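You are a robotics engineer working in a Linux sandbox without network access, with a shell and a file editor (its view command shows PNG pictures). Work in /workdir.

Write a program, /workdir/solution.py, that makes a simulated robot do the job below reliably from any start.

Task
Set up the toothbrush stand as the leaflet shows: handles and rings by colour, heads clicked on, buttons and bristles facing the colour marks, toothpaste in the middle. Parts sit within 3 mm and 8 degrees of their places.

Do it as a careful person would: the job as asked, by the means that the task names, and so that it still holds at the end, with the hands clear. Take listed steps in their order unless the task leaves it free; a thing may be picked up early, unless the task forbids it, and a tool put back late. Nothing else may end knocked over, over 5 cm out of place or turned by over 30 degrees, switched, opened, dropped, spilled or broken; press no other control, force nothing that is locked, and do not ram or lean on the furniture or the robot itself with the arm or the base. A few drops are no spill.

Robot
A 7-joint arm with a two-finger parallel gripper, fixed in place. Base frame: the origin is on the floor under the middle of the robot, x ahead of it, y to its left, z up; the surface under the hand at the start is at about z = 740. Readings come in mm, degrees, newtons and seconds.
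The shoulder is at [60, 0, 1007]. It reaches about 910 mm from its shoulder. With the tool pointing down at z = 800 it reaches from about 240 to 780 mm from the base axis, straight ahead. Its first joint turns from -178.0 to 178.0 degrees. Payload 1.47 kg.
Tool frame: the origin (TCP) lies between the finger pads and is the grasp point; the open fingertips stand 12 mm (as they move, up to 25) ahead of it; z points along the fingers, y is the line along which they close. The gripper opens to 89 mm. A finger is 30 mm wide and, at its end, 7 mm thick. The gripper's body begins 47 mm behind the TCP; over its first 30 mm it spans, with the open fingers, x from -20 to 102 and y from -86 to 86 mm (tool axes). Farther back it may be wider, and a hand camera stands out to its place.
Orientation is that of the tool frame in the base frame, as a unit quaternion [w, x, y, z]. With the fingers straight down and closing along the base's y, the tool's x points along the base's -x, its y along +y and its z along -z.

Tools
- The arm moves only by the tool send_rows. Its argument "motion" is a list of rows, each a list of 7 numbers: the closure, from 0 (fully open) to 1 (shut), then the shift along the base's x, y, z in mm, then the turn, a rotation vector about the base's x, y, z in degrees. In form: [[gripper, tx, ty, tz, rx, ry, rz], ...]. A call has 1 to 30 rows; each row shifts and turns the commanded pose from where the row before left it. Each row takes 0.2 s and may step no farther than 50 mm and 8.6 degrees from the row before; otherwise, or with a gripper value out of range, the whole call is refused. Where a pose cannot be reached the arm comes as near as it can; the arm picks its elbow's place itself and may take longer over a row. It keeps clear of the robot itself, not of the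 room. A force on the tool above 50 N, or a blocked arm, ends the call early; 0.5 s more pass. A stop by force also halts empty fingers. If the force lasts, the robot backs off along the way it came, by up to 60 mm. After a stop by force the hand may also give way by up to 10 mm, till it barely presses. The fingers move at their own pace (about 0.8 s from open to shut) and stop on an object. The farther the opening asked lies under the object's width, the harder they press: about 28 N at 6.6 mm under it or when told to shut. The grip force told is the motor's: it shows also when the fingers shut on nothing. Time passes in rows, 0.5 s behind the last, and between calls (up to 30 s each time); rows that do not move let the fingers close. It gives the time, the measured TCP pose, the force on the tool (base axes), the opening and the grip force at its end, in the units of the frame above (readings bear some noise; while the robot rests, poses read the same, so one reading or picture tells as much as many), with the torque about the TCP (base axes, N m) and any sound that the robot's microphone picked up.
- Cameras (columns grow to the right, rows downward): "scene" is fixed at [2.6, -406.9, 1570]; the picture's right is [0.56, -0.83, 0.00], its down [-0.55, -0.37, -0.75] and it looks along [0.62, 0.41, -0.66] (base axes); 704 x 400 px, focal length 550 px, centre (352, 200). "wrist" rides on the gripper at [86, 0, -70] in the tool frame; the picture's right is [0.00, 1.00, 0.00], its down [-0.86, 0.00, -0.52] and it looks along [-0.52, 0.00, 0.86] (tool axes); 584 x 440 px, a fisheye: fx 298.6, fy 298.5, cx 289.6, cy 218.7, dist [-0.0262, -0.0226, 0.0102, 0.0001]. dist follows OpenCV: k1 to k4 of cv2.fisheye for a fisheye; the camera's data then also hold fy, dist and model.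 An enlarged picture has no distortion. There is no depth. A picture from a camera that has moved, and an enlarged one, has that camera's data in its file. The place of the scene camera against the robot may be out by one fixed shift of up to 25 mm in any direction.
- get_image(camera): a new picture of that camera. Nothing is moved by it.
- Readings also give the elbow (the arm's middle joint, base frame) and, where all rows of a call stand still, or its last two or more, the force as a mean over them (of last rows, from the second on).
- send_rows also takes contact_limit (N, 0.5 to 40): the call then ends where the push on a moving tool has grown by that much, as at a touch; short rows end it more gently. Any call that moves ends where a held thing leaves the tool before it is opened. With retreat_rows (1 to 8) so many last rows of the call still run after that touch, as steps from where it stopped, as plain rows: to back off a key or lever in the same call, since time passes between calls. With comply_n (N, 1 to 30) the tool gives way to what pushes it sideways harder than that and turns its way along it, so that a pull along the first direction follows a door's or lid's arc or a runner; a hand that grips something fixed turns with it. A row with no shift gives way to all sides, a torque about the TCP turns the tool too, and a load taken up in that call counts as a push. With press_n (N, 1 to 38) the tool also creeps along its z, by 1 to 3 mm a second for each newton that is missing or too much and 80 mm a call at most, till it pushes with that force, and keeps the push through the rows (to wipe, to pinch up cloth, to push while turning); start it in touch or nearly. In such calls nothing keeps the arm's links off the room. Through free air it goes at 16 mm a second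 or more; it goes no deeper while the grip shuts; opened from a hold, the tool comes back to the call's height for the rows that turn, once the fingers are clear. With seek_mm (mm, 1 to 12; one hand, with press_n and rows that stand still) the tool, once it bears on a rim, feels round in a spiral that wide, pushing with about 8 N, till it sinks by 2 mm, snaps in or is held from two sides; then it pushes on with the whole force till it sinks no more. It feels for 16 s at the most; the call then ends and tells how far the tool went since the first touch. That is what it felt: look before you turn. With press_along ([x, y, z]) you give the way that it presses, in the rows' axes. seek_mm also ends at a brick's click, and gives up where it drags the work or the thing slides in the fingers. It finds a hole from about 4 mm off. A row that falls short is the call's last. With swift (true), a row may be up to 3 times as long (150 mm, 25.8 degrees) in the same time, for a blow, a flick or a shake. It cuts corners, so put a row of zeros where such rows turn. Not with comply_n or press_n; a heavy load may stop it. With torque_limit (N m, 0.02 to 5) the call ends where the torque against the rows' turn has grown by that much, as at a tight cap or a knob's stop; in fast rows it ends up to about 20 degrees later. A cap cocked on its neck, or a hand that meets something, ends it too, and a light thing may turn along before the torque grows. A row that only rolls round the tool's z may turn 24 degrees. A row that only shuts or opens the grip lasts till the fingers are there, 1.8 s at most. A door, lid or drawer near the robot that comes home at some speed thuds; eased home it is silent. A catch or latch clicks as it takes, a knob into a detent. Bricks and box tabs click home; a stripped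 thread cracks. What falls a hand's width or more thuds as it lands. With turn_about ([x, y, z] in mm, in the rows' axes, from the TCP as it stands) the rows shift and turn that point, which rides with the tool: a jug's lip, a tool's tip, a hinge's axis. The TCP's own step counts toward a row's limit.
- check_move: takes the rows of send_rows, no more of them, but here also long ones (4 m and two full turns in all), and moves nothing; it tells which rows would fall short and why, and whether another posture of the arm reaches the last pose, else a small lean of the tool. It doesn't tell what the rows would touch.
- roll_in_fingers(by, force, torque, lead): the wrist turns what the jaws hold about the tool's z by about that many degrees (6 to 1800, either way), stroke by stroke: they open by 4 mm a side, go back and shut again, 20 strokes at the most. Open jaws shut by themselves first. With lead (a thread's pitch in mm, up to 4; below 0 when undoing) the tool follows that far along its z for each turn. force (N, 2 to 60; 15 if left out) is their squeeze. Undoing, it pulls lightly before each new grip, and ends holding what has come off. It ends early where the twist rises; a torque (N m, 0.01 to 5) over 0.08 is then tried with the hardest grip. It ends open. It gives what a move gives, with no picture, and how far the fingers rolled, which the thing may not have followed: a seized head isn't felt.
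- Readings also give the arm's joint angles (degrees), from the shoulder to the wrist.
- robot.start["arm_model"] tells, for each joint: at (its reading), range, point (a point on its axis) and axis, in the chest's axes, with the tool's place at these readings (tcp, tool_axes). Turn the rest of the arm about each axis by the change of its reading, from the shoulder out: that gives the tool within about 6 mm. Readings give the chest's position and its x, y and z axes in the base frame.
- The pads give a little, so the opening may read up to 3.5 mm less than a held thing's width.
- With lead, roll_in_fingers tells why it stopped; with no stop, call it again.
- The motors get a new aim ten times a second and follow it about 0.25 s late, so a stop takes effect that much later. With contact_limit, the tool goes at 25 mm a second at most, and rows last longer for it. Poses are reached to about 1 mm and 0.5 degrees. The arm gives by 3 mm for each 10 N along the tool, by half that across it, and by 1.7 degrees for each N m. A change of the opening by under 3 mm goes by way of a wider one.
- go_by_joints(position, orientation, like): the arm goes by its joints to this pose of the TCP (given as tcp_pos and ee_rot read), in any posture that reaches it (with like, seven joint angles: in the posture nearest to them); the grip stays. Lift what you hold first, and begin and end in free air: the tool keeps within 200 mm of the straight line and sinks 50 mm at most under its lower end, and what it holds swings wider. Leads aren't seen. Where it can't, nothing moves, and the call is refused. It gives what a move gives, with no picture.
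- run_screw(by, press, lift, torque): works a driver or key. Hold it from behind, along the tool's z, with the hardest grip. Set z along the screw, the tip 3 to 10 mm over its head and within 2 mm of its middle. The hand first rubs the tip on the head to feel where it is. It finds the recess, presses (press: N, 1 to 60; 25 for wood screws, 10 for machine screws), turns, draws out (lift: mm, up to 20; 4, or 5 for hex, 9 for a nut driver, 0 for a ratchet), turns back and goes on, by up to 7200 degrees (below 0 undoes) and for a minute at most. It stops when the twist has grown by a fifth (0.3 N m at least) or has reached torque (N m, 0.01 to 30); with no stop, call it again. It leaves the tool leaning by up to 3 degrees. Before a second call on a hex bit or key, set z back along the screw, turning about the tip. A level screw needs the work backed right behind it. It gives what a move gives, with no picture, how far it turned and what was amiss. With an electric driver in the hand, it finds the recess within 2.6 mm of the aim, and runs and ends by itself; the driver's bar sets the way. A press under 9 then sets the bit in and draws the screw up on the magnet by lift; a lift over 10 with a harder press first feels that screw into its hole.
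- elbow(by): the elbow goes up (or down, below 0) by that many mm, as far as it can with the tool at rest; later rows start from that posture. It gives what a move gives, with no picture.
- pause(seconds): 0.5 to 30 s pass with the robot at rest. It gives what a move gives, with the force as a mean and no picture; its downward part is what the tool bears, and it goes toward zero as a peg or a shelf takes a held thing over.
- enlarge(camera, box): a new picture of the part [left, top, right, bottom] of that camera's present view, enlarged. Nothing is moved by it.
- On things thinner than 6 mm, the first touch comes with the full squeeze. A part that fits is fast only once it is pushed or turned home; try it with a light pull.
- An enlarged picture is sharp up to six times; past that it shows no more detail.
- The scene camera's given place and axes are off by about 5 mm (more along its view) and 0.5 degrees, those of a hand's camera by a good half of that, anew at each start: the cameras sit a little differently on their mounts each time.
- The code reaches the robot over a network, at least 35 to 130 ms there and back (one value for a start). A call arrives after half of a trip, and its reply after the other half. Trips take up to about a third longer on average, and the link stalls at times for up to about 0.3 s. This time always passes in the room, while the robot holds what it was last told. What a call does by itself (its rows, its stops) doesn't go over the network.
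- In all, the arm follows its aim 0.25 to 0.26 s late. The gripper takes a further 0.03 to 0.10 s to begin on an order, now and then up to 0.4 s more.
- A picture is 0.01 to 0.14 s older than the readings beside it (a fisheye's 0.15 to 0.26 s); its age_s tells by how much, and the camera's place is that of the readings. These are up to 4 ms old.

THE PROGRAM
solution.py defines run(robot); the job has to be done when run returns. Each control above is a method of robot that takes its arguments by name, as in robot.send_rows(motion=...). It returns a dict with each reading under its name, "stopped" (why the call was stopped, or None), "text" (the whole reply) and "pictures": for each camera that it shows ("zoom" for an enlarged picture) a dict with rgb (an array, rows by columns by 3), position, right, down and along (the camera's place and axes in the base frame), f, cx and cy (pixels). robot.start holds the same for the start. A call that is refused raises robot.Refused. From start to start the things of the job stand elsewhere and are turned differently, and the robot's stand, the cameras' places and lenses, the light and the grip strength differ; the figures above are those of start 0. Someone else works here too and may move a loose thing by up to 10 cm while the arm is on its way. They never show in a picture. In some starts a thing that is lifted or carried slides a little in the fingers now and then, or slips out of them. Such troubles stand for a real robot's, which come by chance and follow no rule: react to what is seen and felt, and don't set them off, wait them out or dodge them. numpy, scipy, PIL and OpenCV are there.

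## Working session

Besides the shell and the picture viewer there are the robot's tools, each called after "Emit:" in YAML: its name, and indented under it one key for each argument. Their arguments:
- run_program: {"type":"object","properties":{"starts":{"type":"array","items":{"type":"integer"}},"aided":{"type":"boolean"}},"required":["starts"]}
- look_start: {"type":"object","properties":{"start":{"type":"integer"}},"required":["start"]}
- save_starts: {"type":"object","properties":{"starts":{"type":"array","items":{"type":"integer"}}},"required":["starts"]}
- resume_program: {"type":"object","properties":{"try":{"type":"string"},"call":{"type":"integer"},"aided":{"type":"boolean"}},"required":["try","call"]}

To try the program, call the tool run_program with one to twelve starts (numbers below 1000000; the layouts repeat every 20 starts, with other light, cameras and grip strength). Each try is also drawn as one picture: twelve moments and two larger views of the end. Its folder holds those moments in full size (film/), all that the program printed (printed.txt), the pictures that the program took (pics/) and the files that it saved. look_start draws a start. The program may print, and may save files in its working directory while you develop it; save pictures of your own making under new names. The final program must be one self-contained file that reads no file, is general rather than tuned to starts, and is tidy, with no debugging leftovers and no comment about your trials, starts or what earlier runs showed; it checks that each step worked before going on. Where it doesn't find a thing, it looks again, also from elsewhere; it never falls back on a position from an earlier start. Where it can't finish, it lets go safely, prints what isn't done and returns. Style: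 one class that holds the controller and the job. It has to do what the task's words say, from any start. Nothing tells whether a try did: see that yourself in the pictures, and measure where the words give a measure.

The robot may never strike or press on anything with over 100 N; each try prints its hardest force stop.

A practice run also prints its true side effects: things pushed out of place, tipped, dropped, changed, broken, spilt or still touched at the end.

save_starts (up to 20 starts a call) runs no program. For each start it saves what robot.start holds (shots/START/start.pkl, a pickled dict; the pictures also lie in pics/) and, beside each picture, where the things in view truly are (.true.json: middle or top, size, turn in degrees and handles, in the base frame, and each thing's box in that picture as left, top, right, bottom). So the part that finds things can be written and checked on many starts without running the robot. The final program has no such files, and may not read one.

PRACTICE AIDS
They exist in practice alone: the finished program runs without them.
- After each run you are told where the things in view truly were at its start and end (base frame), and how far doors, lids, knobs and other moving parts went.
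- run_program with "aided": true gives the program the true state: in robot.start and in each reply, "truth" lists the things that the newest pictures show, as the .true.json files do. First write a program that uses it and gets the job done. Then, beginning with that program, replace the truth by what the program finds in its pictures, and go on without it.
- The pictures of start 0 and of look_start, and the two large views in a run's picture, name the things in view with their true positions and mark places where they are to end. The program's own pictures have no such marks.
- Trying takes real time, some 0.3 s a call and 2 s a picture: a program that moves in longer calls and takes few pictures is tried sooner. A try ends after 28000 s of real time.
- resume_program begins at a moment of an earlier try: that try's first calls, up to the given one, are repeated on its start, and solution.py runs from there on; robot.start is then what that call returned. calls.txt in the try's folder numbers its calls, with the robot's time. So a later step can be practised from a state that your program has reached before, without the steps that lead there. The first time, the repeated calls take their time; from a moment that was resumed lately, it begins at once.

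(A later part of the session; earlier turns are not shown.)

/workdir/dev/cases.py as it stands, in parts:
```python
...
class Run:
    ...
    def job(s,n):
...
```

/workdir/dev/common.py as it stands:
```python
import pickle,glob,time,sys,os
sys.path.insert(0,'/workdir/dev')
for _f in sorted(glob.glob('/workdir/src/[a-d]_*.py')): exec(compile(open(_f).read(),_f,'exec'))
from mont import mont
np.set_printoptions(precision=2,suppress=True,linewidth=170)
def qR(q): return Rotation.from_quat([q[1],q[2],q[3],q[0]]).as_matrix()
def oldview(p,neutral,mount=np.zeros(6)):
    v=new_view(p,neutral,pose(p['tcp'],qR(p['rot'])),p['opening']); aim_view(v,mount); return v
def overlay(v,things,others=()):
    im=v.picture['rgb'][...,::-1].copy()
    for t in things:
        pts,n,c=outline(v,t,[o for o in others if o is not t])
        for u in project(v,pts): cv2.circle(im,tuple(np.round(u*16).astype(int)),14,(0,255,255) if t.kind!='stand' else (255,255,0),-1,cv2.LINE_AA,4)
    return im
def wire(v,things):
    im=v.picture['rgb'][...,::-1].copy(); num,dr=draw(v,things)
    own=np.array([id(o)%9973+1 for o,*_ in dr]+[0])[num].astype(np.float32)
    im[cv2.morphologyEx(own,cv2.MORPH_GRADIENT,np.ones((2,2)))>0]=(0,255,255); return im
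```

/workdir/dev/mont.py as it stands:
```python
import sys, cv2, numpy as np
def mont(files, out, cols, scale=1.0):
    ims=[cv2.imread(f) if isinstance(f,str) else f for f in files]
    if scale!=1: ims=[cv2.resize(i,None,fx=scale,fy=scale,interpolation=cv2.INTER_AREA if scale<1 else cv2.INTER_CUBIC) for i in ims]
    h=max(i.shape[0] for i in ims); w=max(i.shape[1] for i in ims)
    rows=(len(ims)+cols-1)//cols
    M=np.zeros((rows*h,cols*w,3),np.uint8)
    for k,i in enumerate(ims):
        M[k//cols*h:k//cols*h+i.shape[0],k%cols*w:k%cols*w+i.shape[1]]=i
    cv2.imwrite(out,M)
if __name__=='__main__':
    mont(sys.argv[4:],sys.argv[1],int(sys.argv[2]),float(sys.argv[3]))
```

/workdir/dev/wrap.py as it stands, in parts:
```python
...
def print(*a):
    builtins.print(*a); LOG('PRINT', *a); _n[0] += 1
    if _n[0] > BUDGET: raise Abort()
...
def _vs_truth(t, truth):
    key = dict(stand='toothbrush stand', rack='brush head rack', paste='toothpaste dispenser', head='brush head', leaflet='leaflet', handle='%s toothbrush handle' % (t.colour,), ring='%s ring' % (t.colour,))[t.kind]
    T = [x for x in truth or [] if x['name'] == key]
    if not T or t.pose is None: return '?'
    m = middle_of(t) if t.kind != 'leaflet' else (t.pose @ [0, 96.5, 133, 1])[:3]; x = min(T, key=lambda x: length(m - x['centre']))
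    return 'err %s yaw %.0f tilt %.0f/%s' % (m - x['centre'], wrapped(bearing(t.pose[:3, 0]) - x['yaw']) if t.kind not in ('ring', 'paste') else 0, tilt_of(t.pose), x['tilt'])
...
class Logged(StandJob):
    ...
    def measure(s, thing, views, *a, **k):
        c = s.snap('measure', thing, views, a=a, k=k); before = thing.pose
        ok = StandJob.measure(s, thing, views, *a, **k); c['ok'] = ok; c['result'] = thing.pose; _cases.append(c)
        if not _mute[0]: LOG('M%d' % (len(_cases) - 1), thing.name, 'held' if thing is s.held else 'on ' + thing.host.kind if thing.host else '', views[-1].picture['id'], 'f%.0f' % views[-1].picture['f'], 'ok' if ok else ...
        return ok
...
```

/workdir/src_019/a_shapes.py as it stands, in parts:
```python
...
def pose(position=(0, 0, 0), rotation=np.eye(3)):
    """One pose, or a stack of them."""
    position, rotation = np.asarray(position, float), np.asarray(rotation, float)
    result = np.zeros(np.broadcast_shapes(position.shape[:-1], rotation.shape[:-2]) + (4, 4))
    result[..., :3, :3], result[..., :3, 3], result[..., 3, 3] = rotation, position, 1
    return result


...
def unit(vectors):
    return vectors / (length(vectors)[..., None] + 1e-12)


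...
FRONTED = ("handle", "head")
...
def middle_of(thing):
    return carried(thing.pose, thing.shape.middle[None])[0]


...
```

```bash
cd /workdir; sed -n 812,885p runs/022_start69/log.txt | cut -c1-230
```

```text
M317 head  P164 f1823 ok q 0.85 0.75 moved [ 0.1  0.  -0. ] [1.3 0.7 0.2]  err [0.6 0.3 1.4] yaw -0 tilt 93/94
PLAN head to table lean 60 slant 0 cost 12.7 [532.7 -83.4 740. ]
   .767 send_rows12 t1464 r2311  [516.9, -169.8, 997.1] F [-0.3, -0.3, 0.5] op 32.4 q [-56 -13  28 132  38  43 -66] 
   .768 elbow0 t1465 r2312  [517.0, -169.8, 997.1] F [0.4, 0.0, -0.3] op 32.4 q [-56 -13  28 132  38  43 -66] 
M319 head  P165 f1823 ok q 0.86 0.71 moved [0.1 0.1 0.1] [-1.1 -0.6 -0.2]  err [0.6 0.5 2. ] yaw -1 tilt 92/94
   .770 send_rows13 t1470 r2318  [551.2, -293.0, 963.5] F [0.0, -0.2, 0.1] op 32.4 q [ -67   30   27   88   29   76 -112] 
   .771 elbow0 t1470 r2319  [551.2, -293.1, 963.6] F [-0.1, 0.2, 1.3] op 32.4 q [ -67   30   27   88   29   76 -112] 
M321 head  P166 f1823 ok q 0.82 0.75 moved [-0.  -0.1 -0.2] [0.7 0.7 0.1]  err [0.6 0.4 1.5] yaw -1 tilt 92/94
G 773 []
PLAN head to table lean 60 slant 0 cost 12.8 [532.7 -83.4 740. ]
   .774 send_rows10 t1475 r2327  [574.5, -264.4, 961.8] F [-0.1, -0.3, 0.2] op 32.4 q [-57  30  20  86  29  77 -64] 
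   .775 elbow0 t1476 r2328  [574.6, -264.4, 961.9] F [0.1, 0.2, 0.9] op 32.4 q [-57  30  20  86  29  77 -64] 
   .776 send_rows10 t1479 r2329  [596.8, -233.3, 962.0] F [-0.2, 0.8, 0.8] op 32.4 q [-48  30  14  84  29  78 -17] 
   .777 send_rows10 t1482 r2331  [616.0, -201.1, 961.6] F [-0.2, 0.0, -0.8] op 32.4 q [-39  30   8  82  30  78  30] 
   .778 send_rows14 t1485 r2333  [632.2, -173.3, 842.5] F [-0.6, 0.1, 0.0] op 32.4 q [-31  38   4  88  33  66  61] 
M323 head  P168 f1189 ok q 0.50 0.38 moved [ 1.   0.8 -1.5] [-3.1  0.9 -0. ]  err [1.6 1.3 2. ] yaw -1 tilt 89/94
   .780 send_rows2 t1486 r2336  [634.2, -165.9, 840.8] F [-0.8, 0.4, 0.1] op 32.4 q [-28  36   3  90  31  63  64] 
   .781 send_rows16 t1490 r2339 5 [645.8, -126.9, 771.2] F [-0.5, -0.4, 0.6] op 32.4 q [-26  42   6  92  32  53  63] 
   .782 send_rows2 t1491 r2339  [645.1, -127.9, 771.1] F [-0.7, 0.0, -0.2] op 32.4 q [-26  42   6  92  32  53  63] 
   .783 send_rows1 t1493 r2341  [645.1, -127.9, 771.1] F [0.2, 0.1, -0.3] op 12.2 q [-26  42   6  92  32  53  63] 
   .784 send_rows3 t1494 r2343  [645.9, -127.7, 785.5] F [-0.3, 0.1, 0.1] op 12.2 q [-26  41   6  92  31  55  64] 
   .785 send_rows11 t1500 r2352  [556.5, -59.1, 839.2] F [-0.5, -0.1, -0.1] op 12.2 q [-9 28 -1 99  6 71 92] 
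   .786 send_rows9 t1502 r2355  [487.9, -53.4, 842.0] F [0.2, 0.0, 0.4] op 12.2 q [ 10  24  -5 108 -22  78 118] 
   .787 send_rows13 t1505 r2360  [536.8, -59.3, 782.0] F [-0.7, 0.3, 0.3] op 12.2 q [ 20  40  -6 106 -50  76 146] 
H325 head ['0.00', '0.00', '0.00', '0.00', '0.00', '0.00', '0.00', '0.00', '0.26', '0.00', '0.00', '0.26', '0.28'] was err [ 0.7  0.8 -2.3] yaw -17 tilt 0/5 now err [-1.9  1.3 -4.4] yaw -3 tilt 1/5
   .789 send_rows18 t1512 r2374 4 [545.1, -62.3, 773.8] F [-0.4, 0.4, 0.1] op 12.2 q [ 18  48  -7  92 -40  84 146] 
   .790 send_rows2 t1513 r2377  [544.8, -62.6, 774.0] F [0.2, 0.2, 0.1] op 12.2 q [ 18  48  -7  92 -40  84 146] 
   .791 send_rows2 t1514 r2381  [543.6, -62.2, 773.9] F [-0.6, -0.2, -0.7] op 12.2 q [ 18  48  -7  92 -40  84 146] 
   .792 send_rows2 t1515 r2385  [544.2, -61.3, 774.2] F [-0.5, -0.5, -0.5] op 12.2 q [ 18  48  -7  92 -39  85 146] 
   .793 send_rows2 t1516 r2388  [544.3, -61.3, 774.2] F [-0.5, -0.8, -0.5] op 12.2 q [ 18  48  -7  92 -39  85 146] 
   .794 send_rows2 t1517 r2391  [544.7, -61.8, 773.6] F [0.0, 1.1, -0.1] op 12.2 q [ 18  48  -7  92 -39  84 145] 
   .795 send_rows2 t1518 r2394  [545.4, -63.2, 775.3] F [-0.2, 0.0, -1.1] op 12.2 q [ 18  48  -7  92 -40  85 146] 
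   .796 send_rows10 t1520 r2399 4 [546.7, -61.4, 767.1] F [-0.1, -0.2, 0.7] op 12.2 q [ 18  49  -7  91 -39  84 146] stopped in row 9: the force on the tool changed by as much as was asked; the commanded pose now lies on the row's 
   .797 send_rows1 t1522 r2402  [547.2, -61.1, 767.2] F [0.5, -0.2, -0.2] op 32.4 q [ 18  49  -7  91 -39  84 146] 
   .798 send_rows11 t1524 r2413  [576.6, 5.3, 810.9] F [-4.5, -1.2, 1.4] op 32.4 q [ 23  52  -6  77 -36  95 143] 
   .799 send_rows16 t1533 r2435  [468.1, 6.0, 864.7] F [-0.2, 0.2, 0.2] op 32.4 q [ 21  13  -2 123 -36  73 130] 
   .800 send_rows10 t1536 r2438  [478.4, 15.1, 954.3] F [-0.3, -0.7, 0.3] op 32.4 q [ 18 -14  -4 138 -37  53  96] 
M339 head  P170 f1823 ok q 0.83 0.27 moved [ 6.8  2.1 -0. ] [-0.   0.   2.7] faced err [ 0.7  0.6 -0.3] yaw -0 tilt 0/0
G 802 []
PLAN head to orange handle lean 20 slant 0 cost 1.3 [654.8  86.4 911.4]
   .803 send_rows9 t1540 r2445  [480.6, -17.3, 944.8] F [0.6, 0.1, 0.4] op 32.4 q [ 19 -10 -14 133 -23  56  48] 
   .804 send_rows9 t1543 r2447  [489.1, -45.0, 940.1] F [-1.0, -0.5, 0.7] op 32.4 q [ 19  -7 -23 129  -8  56  -1] 
   .805 elbow0 t1544 r2447  [489.2, -44.8, 940.3] F [0.1, 0.5, 0.1] op 32.4 q [ 19  -7 -23 129  -8  56  -1] 
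   .806 send_rows9 t1546 r2449  [507.9, -75.9, 945.3] F [0.3, 0.3, 0.8] op 32.4 q [ 18  -3 -31 124   9  57 -52] 
   .807 elbow0 t1547 r2450  [507.8, -75.5, 945.3] F [0.3, 0.7, 0.0] op 32.4 q [ 18  -3 -31 124   9  57 -52] 
   .808 send_rows12 t1550 r2452  [526.2, -107.2, 851.1] F [0.2, 0.1, 1.2] op 32.4 q [  12   11  -33  127   37   46 -107] 
   .809 elbow0 t1551 r2452  [526.2, -107.2, 851.3] F [-0.6, -1.1, -0.2] op 32.4 q [  12   11  -33  127   37   46 -107] 
M341 head  P172 f1725 ok q 0.75 0.16 moved [-0.7  0.2 -0. ] [ 0.  -0.   0.6] faced err [ 0.1  0.8 -0.3] yaw 0 tilt 0/0
   .811 send_rows1 t1552 r2455  [526.4, -105.2, 845.8] F [0.2, -0.8, 0.1] op 32.4 q [  12   12  -32  127   38   46 -108] 
   .812 send_rows16 t1556 r2457 5 [539.3, -80.7, 771.2] F [-0.7, -0.7, -1.0] op 32.4 q [  10   23  -25  126   51   38 -116] 
   .813 send_rows1 t1557 r2458  [539.3, -80.7, 771.3] F [-1.1, 0.1, -0.2] op 13.2 q [  10   23  -25  126   51   38 -116] 
   .814 send_rows3 t1558 r2460  [538.5, -81.3, 785.7] F [-0.2, 0.5, -0.2] op 13.2 q [  10   21  -26  127   48   39 -114] 
   .815 send_rows7 t1563 r2467  [566.0, -36.3, 894.6] F [-0.6, -0.2, -1.3] op 13.2 q [ 21   8 -30 123  26  45 -70] 
   .816 elbow0 t1564 r2468  [566.0, -36.3, 894.7] F [-0.3, -0.4, -0.3] op 13.2 q [ 21   8 -30 123  26  45 -70] 
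   .817 send_rows6 t1566 r2471  [591.7, 21.6, 962.1] F [-0.2, -0.8, -0.2] op 13.2 q [ 30   4 -29 118   9  46 -27] 
   .818 elbow0 t1567 r2472  [591.8, 21.6, 962.4] F [0.3, 0.3, 0.5] op 13.2 q [ 30   4 -29 118   9  46 -27] 
   .819 send_rows11 t1570 r2476  [654.9, 85.6, 975.0] F [-0.5, 0.0, 0.4] op 13.2 q [ 37  13 -30 108   4  41   8] 
   .820 elbow0 t1571 r2478  [654.8, 85.6, 975.1] F [-0.4, -0.2, -1.3] op 13.2 q [ 37  13 -30 108   4  41   8] 
H343 head ['0.48', '0.43', '0.00', '0.00', '0.47'] was err [ 1.5  0.2 -0.3] yaw -1 tilt 0/0 now err [ 0.6  0.2 -0.8] yaw -0 tilt 1/0 host q0.83 err [ 1.   1.1 -0.3] yaw 12 tilt 0/0
   .822 send_rows4 t1574 r2486 4 [655.8, 88.5, 965.2] F [1.6, 0.2, -0.6] op 13.2 q [ 37  14 -29 108   5  40   8] 
   .823 send_rows2 t1575 r2488  [655.8, 88.6, 965.4] F [1.0, -0.2, -0.5] op 13.2 q [ 36  14 -29 108   6  40   8] 
   .824 send_rows2 t1576 r2490  [656.3, 87.2, 964.4] F [0.3, -0.4, 0.5] op 13.2 q [ 36  14 -29 109   6  39   8] 
   .825 send_rows2 t1577 r2493  [655.5, 87.8, 965.5] F [0.3, -0.3, -0.2] op 13.2 q [ 36  14 -29 108   6  40   8] 
   .826 send_rows2 t1578 r2495  [655.5, 88.0, 965.4] F [0.4, -0.6, 0.5] op 13.2 q [ 36  14 -29 109   6  39   8] 
   .827 send_rows2 t1579 r2497  [656.2, 87.9, 965.3] F [-0.8, -0.5, -0.5] op 13.2 q [ 36  14 -29 109   6  39   8] 
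H350 head ['0.50', '0.43', '0.00', '0.29', '0.49'] was err [ 0.1  0.4 -0.6] yaw 0 tilt 1/1 now err [-0.1  0.7 -0.8] yaw 0 tilt 1/1 host q0.83 err [ 0.9  1.  -0.3] yaw 12 tilt 0/0
   .829 send_rows2 t1581 r2505 4 [656.2, 87.8, 965.2] F [0.4, 0.2, -0.1] op 13.2 q [ 36  14 -29 108   5  40   8] 
   .830 send_rows19 t1584 r2509 4 [657.4, 87.9, 952.9] F [0.3, -0.3, -1.1] op 13.2 q [ 36  15 -29 109   6  38   8] stopped in row 9: the force on the tool changed by as much as was asked; the commanded pose now lies on the row's l
   .831 send_rows22 t1588 r2519 17 [658.1, 87.4, 942.3] F [-0.6, -0.8, 0.5] op 13.2 q [ 36  16 -28 110   6  36   8] stopped in row 20: the force on the tool changed by as much as was asked; the commanded pose now lies on the row's
   .832 send_rows1 t1590 r2521  [656.8, 87.8, 942.2] F [-1.1, 0.6, 0.2] op 32.8 q [ 36  16 -28 110   6  36   7] 
   .833 send_rows11 t1592 r2523  [626.5, 89.1, 1022.9] F [0.2, 0.0, 0.4] op 32.8 q [ 38   5 -29 109  -2  47  13] 
   .834 send_rows8 t1595 r2525  [585.4, 108.2, 1146.2] F [1.0, -0.3, -1.0] op 32.8 q [ 41   1 -26  92  -8  73  31] 
   .835 elbow0 t1596 r2526  [585.5, 108.0, 1146.0] F [-0.5, 0.3, 0.0] op 32.8 q [ 41   1 -26  92  -8  73  31] 
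M357 orange handle on stand P175 f1823 ok q 0.49 0.00 moved [ 0.9  0.3 -0. ] [-0.   0.1  0. ] faced err [ 1.9  0.3 -0.3] yaw 12 tilt 0/0
```

```bash
cd /workdir; export OMP_NUM_THREADS=1 OPENBLAS_NUM_THREADS=1; cat > /tmp/t1.py <<'E'
exec(open('/workdir/dev/cases.py').read())
r=Run('022_start69')
for n in range(318,346):
    c=r.C[n]; v=c['views'][-1]
    T=[x for x in v['truth'] if 'handle' in x['name']]
    print(n,c['what'],v['id'],np.round(v['tool'][:3,3]),[(x['name'][:3],x['centre'],x['yaw']) for x in T])
E
timeout 200 python /tmp/t1.py | cut -c1-260
```

```text
318 view P165 [ 517. -170.  997.] [('red', [744.0, -153.0, 846.0], 110.0), ('tea', [721.0, -94.0, 846.0], 112.0), ('pur', [676.0, 29.0, 846.0], 110.0), ('ora', [654.0, 86.0, 846.0], 109.0)]
319 measure P165 [ 517. -170.  997.] [('red', [744.0, -153.0, 846.0], 110.0), ('tea', [721.0, -94.0, 846.0], 112.0), ('pur', [676.0, 29.0, 846.0], 110.0), ('ora', [654.0, 86.0, 846.0], 109.0)]
320 view P166 [ 551. -293.  964.] [('red', [744.0, -153.0, 846.0], 110.0), ('tea', [721.0, -94.0, 846.0], 112.0), ('pur', [676.0, 29.0, 846.0], 110.0), ('ora', [654.0, 86.0, 846.0], 109.0)]
321 measure P166 [ 551. -293.  964.] [('red', [744.0, -153.0, 846.0], 110.0), ('tea', [721.0, -94.0, 846.0], 112.0), ('pur', [676.0, 29.0, 846.0], 110.0), ('ora', [654.0, 86.0, 846.0], 109.0)]
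322 view P168 [ 632. -173.  842.] [('red', [744.0, -153.0, 846.0], 110.0), ('tea', [721.0, -94.0, 846.0], 112.0), ('pur', [676.0, 29.0, 846.0], 110.0), ('ora', [654.0, 86.0, 846.0], 109.0)]
323 measure P168 [ 632. -173.  842.] [('red', [744.0, -153.0, 846.0], 110.0), ('tea', [721.0, -94.0, 846.0], 112.0), ('pur', [676.0, 29.0, 846.0], 110.0), ('ora', [654.0, 86.0, 846.0], 109.0)]
324 view P169 [537. -59. 782.] [('red', [744.0, -153.0, 846.0], 110.0), ('tea', [721.0, -94.0, 846.0], 112.0), ('pur', [676.0, 29.0, 846.0], 110.0), ('ora', [654.0, 86.0, 846.0], 109.0)]
325 measure P169 [537. -59. 782.] [('red', [744.0, -153.0, 846.0], 110.0), ('tea', [721.0, -94.0, 846.0], 112.0), ('pur', [676.0, 29.0, 846.0], 110.0), ('ora', [654.0, 86.0, 846.0], 109.0)]
326 measure P169 [537. -59. 782.] [('red', [744.0, -153.0, 846.0], 110.0), ('tea', [721.0, -94.0, 846.0], 112.0), ('pur', [676.0, 29.0, 846.0], 110.0), ('ora', [654.0, 86.0, 846.0], 109.0)]
327 measure P169 [537. -59. 782.] [('red', [744.0, -153.0, 846.0], 110.0), ('tea', [721.0, -94.0, 846.0], 112.0), ('pur', [676.0, 29.0, 846.0], 110.0), ('ora', [654.0, 86.0, 846.0], 109.0)]
328 measure P169 [537. -59. 782.] [('red', [744.0, -153.0, 846.0], 110.0), ('tea', [721.0, -94.0, 846.0], 112.0), ('pur', [676.0, 29.0, 846.0], 110.0), ('ora', [654.0, 86.0, 846.0], 109.0)]
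329 measure P169 [537. -59. 782.] [('red', [744.0, -153.0, 846.0], 110.0), ('tea', [721.0, -94.0, 846.0], 112.0), ('pur', [676.0, 29.0, 846.0], 110.0), ('ora', [654.0, 86.0, 846.0], 109.0)]
330 measure P169 [537. -59. 782.] [('red', [744.0, -153.0, 846.0], 110.0), ('tea', [721.0, -94.0, 846.0], 112.0), ('pur', [676.0, 29.0, 846.0], 110.0), ('ora', [654.0, 86.0, 846.0], 109.0)]
331 measure P169 [537. -59. 782.] [('red', [744.0, -153.0, 846.0], 110.0), ('tea', [721.0, -94.0, 846.0], 112.0), ('pur', [676.0, 29.0, 846.0], 110.0), ('ora', [654.0, 86.0, 846.0], 109.0)]
332 measure P169 [537. -59. 782.] [('red', [744.0, -153.0, 846.0], 110.0), ('tea', [721.0, -94.0, 846.0], 112.0), ('pur', [676.0, 29.0, 846.0], 110.0), ('ora', [654.0, 86.0, 846.0], 109.0)]
333 measure P169 [537. -59. 782.] [('red', [744.0, -153.0, 846.0], 110.0), ('tea', [721.0, -94.0, 846.0], 112.0), ('pur', [676.0, 29.0, 846.0], 110.0), ('ora', [654.0, 86.0, 846.0], 109.0)]
334 measure P169 [537. -59. 782.] [('red', [744.0, -153.0, 846.0], 110.0), ('tea', [721.0, -94.0, 846.0], 112.0), ('pur', [676.0, 29.0, 846.0], 110.0), ('ora', [654.0, 86.0, 846.0], 109.0)]
335 measure P169 [537. -59. 782.] [('red', [744.0, -153.0, 846.0], 110.0), ('tea', [721.0, -94.0, 846.0], 112.0), ('pur', [676.0, 29.0, 846.0], 110.0), ('ora', [654.0, 86.0, 846.0], 109.0)]
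336 measure P169 [537. -59. 782.] [('red', [744.0, -153.0, 846.0], 110.0), ('tea', [721.0, -94.0, 846.0], 112.0), ('pur', [676.0, 29.0, 846.0], 110.0), ('ora', [654.0, 86.0, 846.0], 109.0)]
337 measure P169 [537. -59. 782.] [('red', [744.0, -153.0, 846.0], 110.0), ('tea', [721.0, -94.0, 846.0], 112.0), ('pur', [676.0, 29.0, 846.0], 110.0), ('ora', [654.0, 86.0, 846.0], 109.0)]
338 view P170 [478.  15. 954.] [('red', [742.0, -153.0, 846.0], 110.0), ('tea', [721.0, -94.0, 846.0], 112.0), ('pur', [676.0, 30.0, 846.0], 109.0), ('ora', [655.0, 87.0, 846.0], 97.0)]
339 measure P170 [478.  15. 954.] [('red', [742.0, -153.0, 846.0], 110.0), ('tea', [721.0, -94.0, 846.0], 112.0), ('pur', [676.0, 30.0, 846.0], 109.0), ('ora', [655.0, 87.0, 846.0], 97.0)]
340 view P172 [ 526. -107.  851.] [('red', [742.0, -153.0, 846.0], 110.0), ('tea', [721.0, -94.0, 846.0], 112.0), ('pur', [676.0, 30.0, 846.0], 109.0), ('ora', [655.0, 87.0, 846.0], 97.0)]
341 measure P172 [ 526. -107.  851.] [('red', [742.0, -153.0, 846.0], 110.0), ('tea', [721.0, -94.0, 846.0], 112.0), ('pur', [676.0, 30.0, 846.0], 109.0), ('ora', [655.0, 87.0, 846.0], 97.0)]
342 view P173 [655.  86. 975.] [('red', [742.0, -153.0, 846.0], 110.0), ('tea', [721.0, -94.0, 846.0], 112.0), ('pur', [676.0, 30.0, 846.0], 109.0), ('ora', [655.0, 87.0, 846.0], 97.0)]
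343 measure P173 [655.  86. 975.] [('red', [742.0, -153.0, 846.0], 110.0), ('tea', [721.0, -94.0, 846.0], 112.0), ('pur', [676.0, 30.0, 846.0], 109.0), ('ora', [655.0, 87.0, 846.0], 97.0)]
344 measure P173 [655.  86. 975.] [('red', [742.0, -153.0, 846.0], 110.0), ('tea', [721.0, -94.0, 846.0], 112.0), ('pur', [676.0, 30.0, 846.0], 109.0), ('ora', [655.0, 87.0, 846.0], 97.0)]
345 measure P173 [655.  86. 975.] [('red', [742.0, -153.0, 846.0], 110.0), ('tea', [721.0, -94.0, 846.0], 112.0), ('pur', [676.0, 30.0, 846.0], 109.0), ('ora', [655.0, 87.0, 846.0], 97.0)]
```

```bash
cd /workdir; cp -r src src_021; cat dev/common.py | head -30; cat dev/mock.py
```

```text
import pickle,glob,time,sys,os
sys.path.insert(0,'/workdir/dev')
for _f in sorted(glob.glob('/workdir/src/[a-d]_*.py')): exec(compile(open(_f).read(),_f,'exec'))
from mont import mont
np.set_printoptions(precision=2,suppress=True,linewidth=170)
def qR(q): return Rotation.from_quat([q[1],q[2],q[3],q[0]]).as_matrix()
def oldview(p,neutral,mount=np.zeros(6)):
    v=new_view(p,neutral,pose(p['tcp'],qR(p['rot'])),p['opening']); aim_view(v,mount); return v
def overlay(v,things,others=()):
    im=v.picture['rgb'][...,::-1].copy()
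    for t in things:
        pts,n,c=outline(v,t,[o for o in others if o is not t])
        for u in project(v,pts): cv2.circle(im,tuple(np.round(u*16).astype(int)),14,(0,255,255) if t.kind!='stand' else (255,255,0),-1,cv2.LINE_AA,4)
    return im
def wire(v,things):
    im=v.picture['rgb'][...,::-1].copy(); num,dr=draw(v,things)
    own=np.array([id(o)%9973+1 for o,*_ in dr]+[0])[num].astype(np.float32)
    im[cv2.morphologyEx(own,cv2.MORPH_GRADIENT,np.ones((2,2)))>0]=(0,255,255); return im
exec(open('/workdir/dev/common.py').read())
import json
wood_round=lambda spots,*a: np.ones(len(spots))
class Mock:
    class Refused(Exception): pass
    def __init__(s,n):
        s.start=pickle.load(open(f'/workdir/shots/{n}/start.pkl','rb')); s.ch=arm_chain(s.start); s.q=np.array(s.start['joint angles']); s.cmd=forward(s.ch,s.q[None])[0][0]
        s.op=89; s.calls=0; s.rows=0; s.worst=0; s.elbows=0; s.job=None; s.text=''; s.j4=[]
    def track(s,t,null=False):
        for _ in range(3):
            tools,points,axes=forward(s.ch,s.q[None])
            e=np.r_[t[:3,3]-tools[0,:3,3],300*np.radians(turn_between(tools[0],t))]
            if length(e)<.3 and not null: break
            J=np.concatenate([np.cross(axes[0],tools[0,:3,3]-points[0]),300*axes[0]],axis=1)
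            d=np.degrees(J@np.linalg.solve(J.T@J+30*np.eye(6),e))
            s.q=np.clip(s.q+d/max(1,np.abs(d).max()/10),*s.ch.limits.T)
    def reply(s,stopped=None):
        t=forward(s.ch,s.q[None])[0][0]; s.calls+=1
        return {'tcp_pos':t[:3,3],'ee_rot':np.roll(Rotation.from_matrix(t[:3,:3]).as_quat(),1),'opening':s.op,'stopped':stopped,'joint angles':s.q.copy(),'force':[0,0,0],'text':s.text}
    def send_rows(s,motion,contact_limit=None):
        m=np.array(motion); assert len(m)<=30 and length(m[:,1:4]).max()<=50 and length(m[:,4:]).max()<=8.6
        stop=None; s.text='snap' if contact_limit==17 else ''
        for r in m:
            n=pose(s.cmd[:3,3]+r[1:4],turn(r[4:])@s.cmd[:3,:3])
            if contact_limit and s.job.held and r[3]<0 and (n@s.job.hold)[2,3]<s.floor-.01:
                n=shifted(n,UP*(s.floor-(n@s.job.hold)[2,3])); stop='touch'
            for t in between(s.cmd,n,[.5,1]): s.track(t)
            s.cmd=n; s.rows+=1; s.j4.append(s.q[3])
            if stop: break
        s.op=89*(1-m[-1,0]) if m[-1,0]<1 else s.width-1
        return s.reply(stop)
    def pause(s,seconds): return s.reply()
    def go_by_joints(s,position,orientation,like):
        s.q=np.array(like); s.cmd=pose(position,qR(orientation)); return s.reply()
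    def elbow(s,by):
        s.elbows+=1
        for _ in range(60):
            tools,points,axes=forward(s.ch,s.q[None]); J=np.concatenate([np.cross(axes[0],tools[0,:3,3]-points[0]),300*axes[0]],axis=1)
            n=np.linalg.svd(J.T)[2][-1]; z=forward(s.ch,np.array([s.q+3*n,s.q,s.q-3*n]))[1][:,3,2]; k=np.argmax(z)
            if k==1: break
            s.q=s.q+3*n*(1-k); s.track(s.cmd,True)
        return s.reply()
def truth_things(n):
    T={}
    for f in sorted(glob.glob(f'/workdir/shots/{n}/pics/*.true.json')):
        for t in json.load(open(f))['things']: T[(t['name'],tuple(t['centre']))]=t
    if n<10:
        for p in pickle.load(open(f'/workdir/runs/009_start{20+n}/log.pkl','rb')):
            for t in p['truth'] or []: T[(t['name'],tuple(t['centre']))]=t
    return list(T.values())
class Dry(StandJob):
    def wide_picture(s): return None
    def close_view(s,*a,**k): return 1
    def glance(s): return []
    def measure(s,t,*a,**k): t.faced=True; return True
    def explore(s):
        T=truth_things(s.n); heads=list(s.heads); seen=set()
        for t in T:
            n=t['name']; c=n.split()[0]
            if n in seen and n!='brush head': continue
            seen.add(n)
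            th=s.stand if 'stand' in n else s.paste if 'paste' in n else s.rack if 'rack' in n else s.leaflet if 'leaflet' in n else s.handles[c] if 'handle' in n else s.rings[c] if 'ring' in n else None
            P=pose([*t['centre'][:2],750 if n=='brush head' else 740],spin(t['yaw']))
            if n=='brush head':
                P=P@pose([0,2,0])
                if not heads or any(h.pose is not None and length(h.pose[:3,3]-P[:3,3])<9 for h in s.heads): continue
                th=heads.pop(); th.host=s.rack; th.seat=[0,0,0]
            if th is None: continue
            if th is s.leaflet: P=P@pose([0,-96.5,0])
            th.pose,th.lost=P,False
        if s.rack.lost:
            s.rack.pose=pose([*np.mean([h.pose[:2,3] for h in s.heads if not h.lost],axis=0),740],s.heads[-1].pose[:3,:3]); s.rack.lost=False
        s.missing=[t.name for t in s.things if t.lost]
        for t in s.things:
            if t.lost and t.kind!='leaflet': t.pose,t.lost=pose([430+40*s.random.random(),s.random.uniform(-300,300),740]),False
        for h in s.heads:
            if h.host: h.seat=(np.linalg.inv(s.rack.pose)@h.pose)[:3,3]
        s.stand.colour=COLOURS; s.neutral=None; s.log=[]; s.drifts=[]; s.low=[]
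        az,r,h,l=SURVEYS[0][0]; s.take_posture(pose(spin(az)@[r,0,740+h]+[60,0,0],leaning(az,l))); s.log=[]; s.drifts=[]; s.low=[]
    def plan_for(s,part,place):
        p=StandJob.plan_for(s,part,place)
        if p: s.last=p
        return p
    def grip(s,part,grasp):
        p=s.last=grasp; s.robot.width=WIDTH[part.kind]; s.robot.floor=p.goal[2,3]; s.robot.j4=[]; StandJob.grip(s,part,grasp)
    def let_go(s,part):
        StandJob.let_go(s,part); p=s.last; j4=min(s.robot.j4)
        s.log.append('%s%s%d:%.1f%s'%(part.kind[0].upper() if part.kind=='head' else part.kind[0],'' if p.host else '*',round(180-tilt_of(p.grasp)),p.cost,'(%d)'%j4 if j4<56 else ''))
    def calibrate(s,roam): return True
    def travel(s,t):
        StandJob.travel(s,t); s.drifts.append(s.drift())
    def route(s,t):
        r=StandJob.route(s,t); s.low.append(r[1].min()); return r
if __name__=='__main__':
  for n in map(int,sys.argv[1:]):
    t=time.time(); r=Mock(n); j=r.job=Dry(r); j.n=n
    try: j.work()
    except RuntimeError as e: print('CRASH',e)
    print(n,'%.0fs'%(time.time()-t),'miss',j.missing,'calls',r.calls,'rows',r.rows,'elb',r.elbows,'drift',np.sort(j.drifts)[-3:].round().astype(int),'gap',np.sort(j.low)[:2].round().astype(int),*j.log,flush=True)
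```

```bash
cd /workdir; export OMP_NUM_THREADS=1 OPENBLAS_NUM_THREADS=1; cat > /tmp/t2.py <<'E'
import sys
exec(open('/workdir/dev/cases.py').read())
_ff=face_front; L={}
def face_front(*a):
    L['s']=_ff(*a); return L['s']
for d in sys.argv[1:]:
    r=Run(d)
    for n,c in enumerate(r.C):
        if c['what']!='measure' or c['held'] or c['args']['k'].get('respin') is False: continue
        st=c['things'][c['thing']]
        if st['kind'] not in FRONTED or not st['host'] or not st['faced']: continue
        if c['things'][st['host'][0]]['kind']=='rack': continue
        j,t,V,c=r.job(n); T=c['views'][-1]['truth']
        old=_vs_truth(SimpleNamespace(**dict(vars(t),pose=c['result'])),T)
        ok=j.measure(t,V,roam=1)
        sight=unit(V[-1].origin-middle_of(t))
        print(d,n,t.name,'front %.2f'%(-sight@t.pose[:3,1]),'score %.0f'%L['s'],'ok %.2f'%ok,old.split('yaw')[-1][:5],'->',_vs_truth(t,T).split('yaw')[-1][:5],flush=True)
E
(timeout 500 python /tmp/t2.py 022_start69 022_start63 022_start65 > /tmp/o1.txt &  timeout 500 python /tmp/t2.py 022_start67 022_start68 022_start70 > /tmp/o2.txt; wait); cat /tmp/o1.txt /tmp/o2.txt
```

```text
022_start69 38 red handle front 0.03 score 6 ok 0.92  1 ti ->  -1 t
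022_start69 70 teal handle front 0.04 score 8 ok 0.91  -1 t ->  -1 t
022_start69 104 purple handle front 0.04 score 7 ok 0.91  0 ti ->  -0 t
022_start69 122 orange handle front 0.04 score 6 ok 0.91  1 ti ->  1 ti
022_start69 211 head front -0.02 score 23 ok 0.84  -1 t ->  -1 t
022_start69 228 head front -0.42 score -17 ok 0.00  -0 t ->  -0 t
022_start69 235 teal handle front 0.05 score 8 ok 0.91  -1 t ->  -1 t
022_start69 250 teal handle front 0.05 score 8 ok 0.91  -1 t ->  -1 t
022_start69 282 head front -0.02 score 22 ok 0.84  1 ti ->  1 ti
022_start69 313 head front -0.02 score 17 ok 0.87  1 ti ->  1 ti
022_start69 358 head front -0.04 score 21 ok 0.84  -0 t ->  -0 t
022_start69 395 red handle front -0.16 score 3 ok 0.90  3 ti ->  3 ti
022_start69 401 head front -0.01 score 24 ok 0.82  2 ti ->  2 ti
022_start69 403 teal handle front -0.21 score 1 ok 0.90  -1 t ->  10 t
022_start69 409 head front -0.02 score 23 ok 0.83  2 ti ->  2 ti
022_start69 411 purple handle front -0.13 score 5 ok 0.92  2 ti ->  9 ti
022_start69 417 head front -0.01 score 24 ok 0.81  2 ti ->  2 ti
022_start69 419 orange handle front -0.05 score 3 ok 0.88  10 t ->  1 ti
022_start69 425 head front -0.02 score 26 ok 0.84  1 ti ->  1 ti
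022_start63 46 red handle front 0.62 score 74 ok 0.91  -0 t ->  -0 t
022_start63 64 teal handle front 0.64 score 70 ok 0.91  -0 t ->  -0 t
022_start63 74 purple handle front 0.65 score 82 ok 0.92  0 ti ->  0 ti
022_start63 84 orange handle front 0.65 score 78 ok 0.90  0 ti ->  0 ti
022_start63 165 head front 0.63 score 21 ok 0.82  -0 t ->  -0 t
022_start63 178 teal handle front 0.64 score 77 ok 0.91  -0 t ->  -0 t
022_start63 189 head front 0.09 score -17 ok 0.00  -1 t ->  -1 t
022_start63 197 teal handle front 0.64 score 77 ok 0.90  -0 t ->  -0 t
022_start63 244 head front 0.65 score 20 ok 0.80  -0 t ->  -0 t
022_start63 294 head front 0.65 score 18 ok 0.81  -1 t ->  -1 t
022_start63 296 teal handle front 0.64 score 76 ok 0.91  -0 t ->  -0 t
022_start63 335 head front 0.63 score 27 ok 0.73  -0 t ->  -0 t
022_start63 355 red handle front 0.62 score 74 ok 0.91  -1 t ->  -1 t
022_start63 361 head front 0.62 score 27 ok 0.81  1 ti ->  1 ti
022_start63 363 teal handle front 0.64 score 78 ok 0.90  -0 t ->  -0 t
022_start63 369 head front 0.62 score 28 ok 0.74  0 ti ->  0 ti
022_start63 371 purple handle front 0.65 score 81 ok 0.93  0 ti ->  0 ti
022_start63 377 head front 0.65 score 23 ok 0.81  -0 t ->  -0 t
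022_start63 379 orange handle front 0.64 score 76 ok 0.90  1 ti ->  1 ti
022_start63 385 head front 0.65 score 21 ok 0.81  -1 t ->  -1 t
022_start65 33 orange handle front 0.44 score 30 ok 0.00  85 t ->  85 t
022_start65 53 orange handle front 0.64 score 76 ok 0.80  0 ti ->  0 ti
022_start65 67 purple handle front 0.60 score 67 ok 0.85  -1 t ->  -1 t
022_start65 80 red handle front 0.39 score 6 ok 0.00  -168 ->  -168
022_start65 100 red handle front 0.61 score 71 ok 0.92  1 ti ->  1 ti
022_start65 141 teal handle front 0.39 score 44 ok 0.92  -1 t ->  -1 t
022_start65 233 head front 0.65 score 17 ok 0.57  0 ti ->  0 ti
022_start65 254 head front 0.61 score 19 ok 0.71  0 ti ->  0 ti
022_start65 273 head front 0.63 score 17 ok 0.83  0 ti ->  0 ti
022_start65 294 head front 0.44 score 26 ok 0.83  -0 t ->  -0 t
022_start65 306 orange handle front 0.64 score 76 ok 0.87  -1 t ->  -1 t
022_start65 312 head front 0.64 score 19 ok 0.46  -0 t ->  -0 t
022_start65 314 purple handle front 0.43 score 52 ok 0.90  -1 t ->  -1 t
022_start65 320 head front 0.61 score 21 ok 0.71  -0 t ->  -0 t
022_start65 322 red handle front 0.61 score 75 ok 0.92  0 ti ->  1 ti
022_start65 328 head front 0.63 score 21 ok 0.83  0 ti ->  0 ti
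022_start65 330 teal handle front 0.39 score 45 ok 0.92  0 ti ->  0 ti
022_start65 336 head front 0.43 score 27 ok 0.83  1 ti ->  1 ti
022_start67 63 red handle front 0.29 score 35 ok 0.91  -2 t ->  -1 t
022_start67 73 teal handle front 0.35 score 43 ok 0.89  -0 t ->  -0 t
022_start67 86 purple handle front -0.34 score 2 ok 0.00  -77  ->  -77 
022_start67 113 purple handle front 0.60 score 75 ok 0.91  -0 t ->  -0 t
022_start67 123 orange handle front 0.60 score 69 ok 0.92  -1 t ->  -1 t
022_start67 142 teal handle front 0.37 score 46 ok 0.90  -1 t ->  -1 t
022_start67 229 head front 0.29 score 16 ok 0.79  -0 t ->  -1 t
022_start67 244 head front 0.54 score 17 ok 0.80  1 ti ->  1 ti
022_start67 265 head front 0.62 score 13 ok 0.82  1 ti ->  1 ti
022_start67 286 head front 0.62 score 14 ok 0.83  0 ti ->  0 ti
022_start67 334 red handle front 0.29 score 36 ok 0.90  -1 t ->  -1 t
022_start67 340 head front 0.30 score 22 ok 0.80  -0 t ->  -0 t
022_start67 342 teal handle front 0.37 score 45 ok 0.88  -1 t ->  -1 t
022_start67 348 head front 0.54 score 21 ok 0.80  1 ti ->  1 ti
022_start67 350 purple handle front 0.60 score 74 ok 0.89  -0 t ->  -0 t
022_start67 356 head front 0.61 score 19 ok 0.79  0 ti ->  0 ti
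022_start67 358 orange handle front 0.60 score 71 ok 0.90  -1 t ->  -1 t
022_start67 364 head front 0.62 score 16 ok 0.83  1 ti ->  1 ti
022_start68 30 orange handle front 0.63 score 74 ok 0.91  -0 t ->  -0 t
022_start68 44 purple handle front 0.63 score 78 ok 0.91  -0 t ->  -0 t
022_start68 58 teal handle front 0.63 score 76 ok 0.90  -1 t ->  -1 t
022_start68 70 red handle front 0.63 score 75 ok 0.90  -1 t ->  -1 t
022_start68 153 head front 0.63 score 12 ok 0.82  0 ti ->  0 ti
022_start68 160 head front 0.20 score -17 ok 0.00  -1 t ->  -1 t
022_start68 168 purple handle front 0.65 score 80 ok 0.91  -0 t ->  -0 t
022_start68 189 head front 0.64 score 20 ok 0.80  -0 t ->  -0 t
022_start68 210 head front 0.63 score 20 ok 0.81  -0 t ->  -0 t
022_start68 248 head front 0.64 score 25 ok 0.82  -0 t ->  -0 t
022_start68 268 orange handle front 0.63 score 75 ok 0.91  -0 t ->  -0 t
022_start68 274 head front 0.64 score 21 ok 0.82  0 ti ->  0 ti
022_start68 276 purple handle front 0.64 score 79 ok 0.91  -0 t ->  0 ti
022_start68 282 head front 0.65 score 23 ok 0.83  0 ti ->  0 ti
022_start68 284 teal handle front 0.64 score 77 ok 0.91  0 ti ->  0 ti
022_start68 290 head front 0.63 score 25 ok 0.81  -0 t ->  -0 t
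022_start68 292 red handle front 0.63 score 76 ok 0.90  -1 t ->  -1 t
022_start68 298 head front 0.63 score 22 ok 0.82  -0 t ->  -0 t
022_start70 30 red handle front 0.56 score 65 ok 0.93  -0 t ->  -0 t
022_start70 40 teal handle front 0.39 score 48 ok 0.91  -1 t ->  -1 t
022_start70 54 purple handle front 0.62 score 76 ok 0.91  -0 t ->  -0 t
022_start70 64 orange handle front 0.62 score 72 ok 0.91  0 ti ->  0 ti
022_start70 70 red handle front 0.56 score 67 ok 0.93  -0 t ->  -0 t
022_start70 154 red handle front 0.56 score 67 ok 0.92  -1 t ->  -1 t
022_start70 176 head front 0.34 score 19 ok 0.81  -1 t ->  -1 t
022_start70 191 head front 0.58 score 11 ok 0.80  -0 t ->  -0 t
022_start70 212 head front 0.63 score 15 ok 0.80  0 ti ->  1 ti
022_start70 256 head front 0.63 score 21 ok 0.79  -0 t ->  -0 t
022_start70 388 red handle front 0.56 score 67 ok 0.92  -0 t ->  -0 t
022_start70 394 head front 0.34 score 21 ok 0.81  -1 t ->  -1 t
022_start70 396 teal handle front 0.57 score 71 ok 0.91  -1 t ->  -1 t
022_start70 402 head front 0.58 score 19 ok 0.80  0 ti ->  0 ti
022_start70 404 purple handle front 0.62 score 78 ok 0.90  -0 t ->  0 ti
022_start70 410 head front 0.64 score 18 ok 0.80  0 ti ->  0 ti
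022_start70 412 orange handle front 0.63 score 73 ok 0.90  1 ti ->  1 ti
022_start70 418 head front 0.63 score 24 ok 0.80  -1 t ->  -1 t
```

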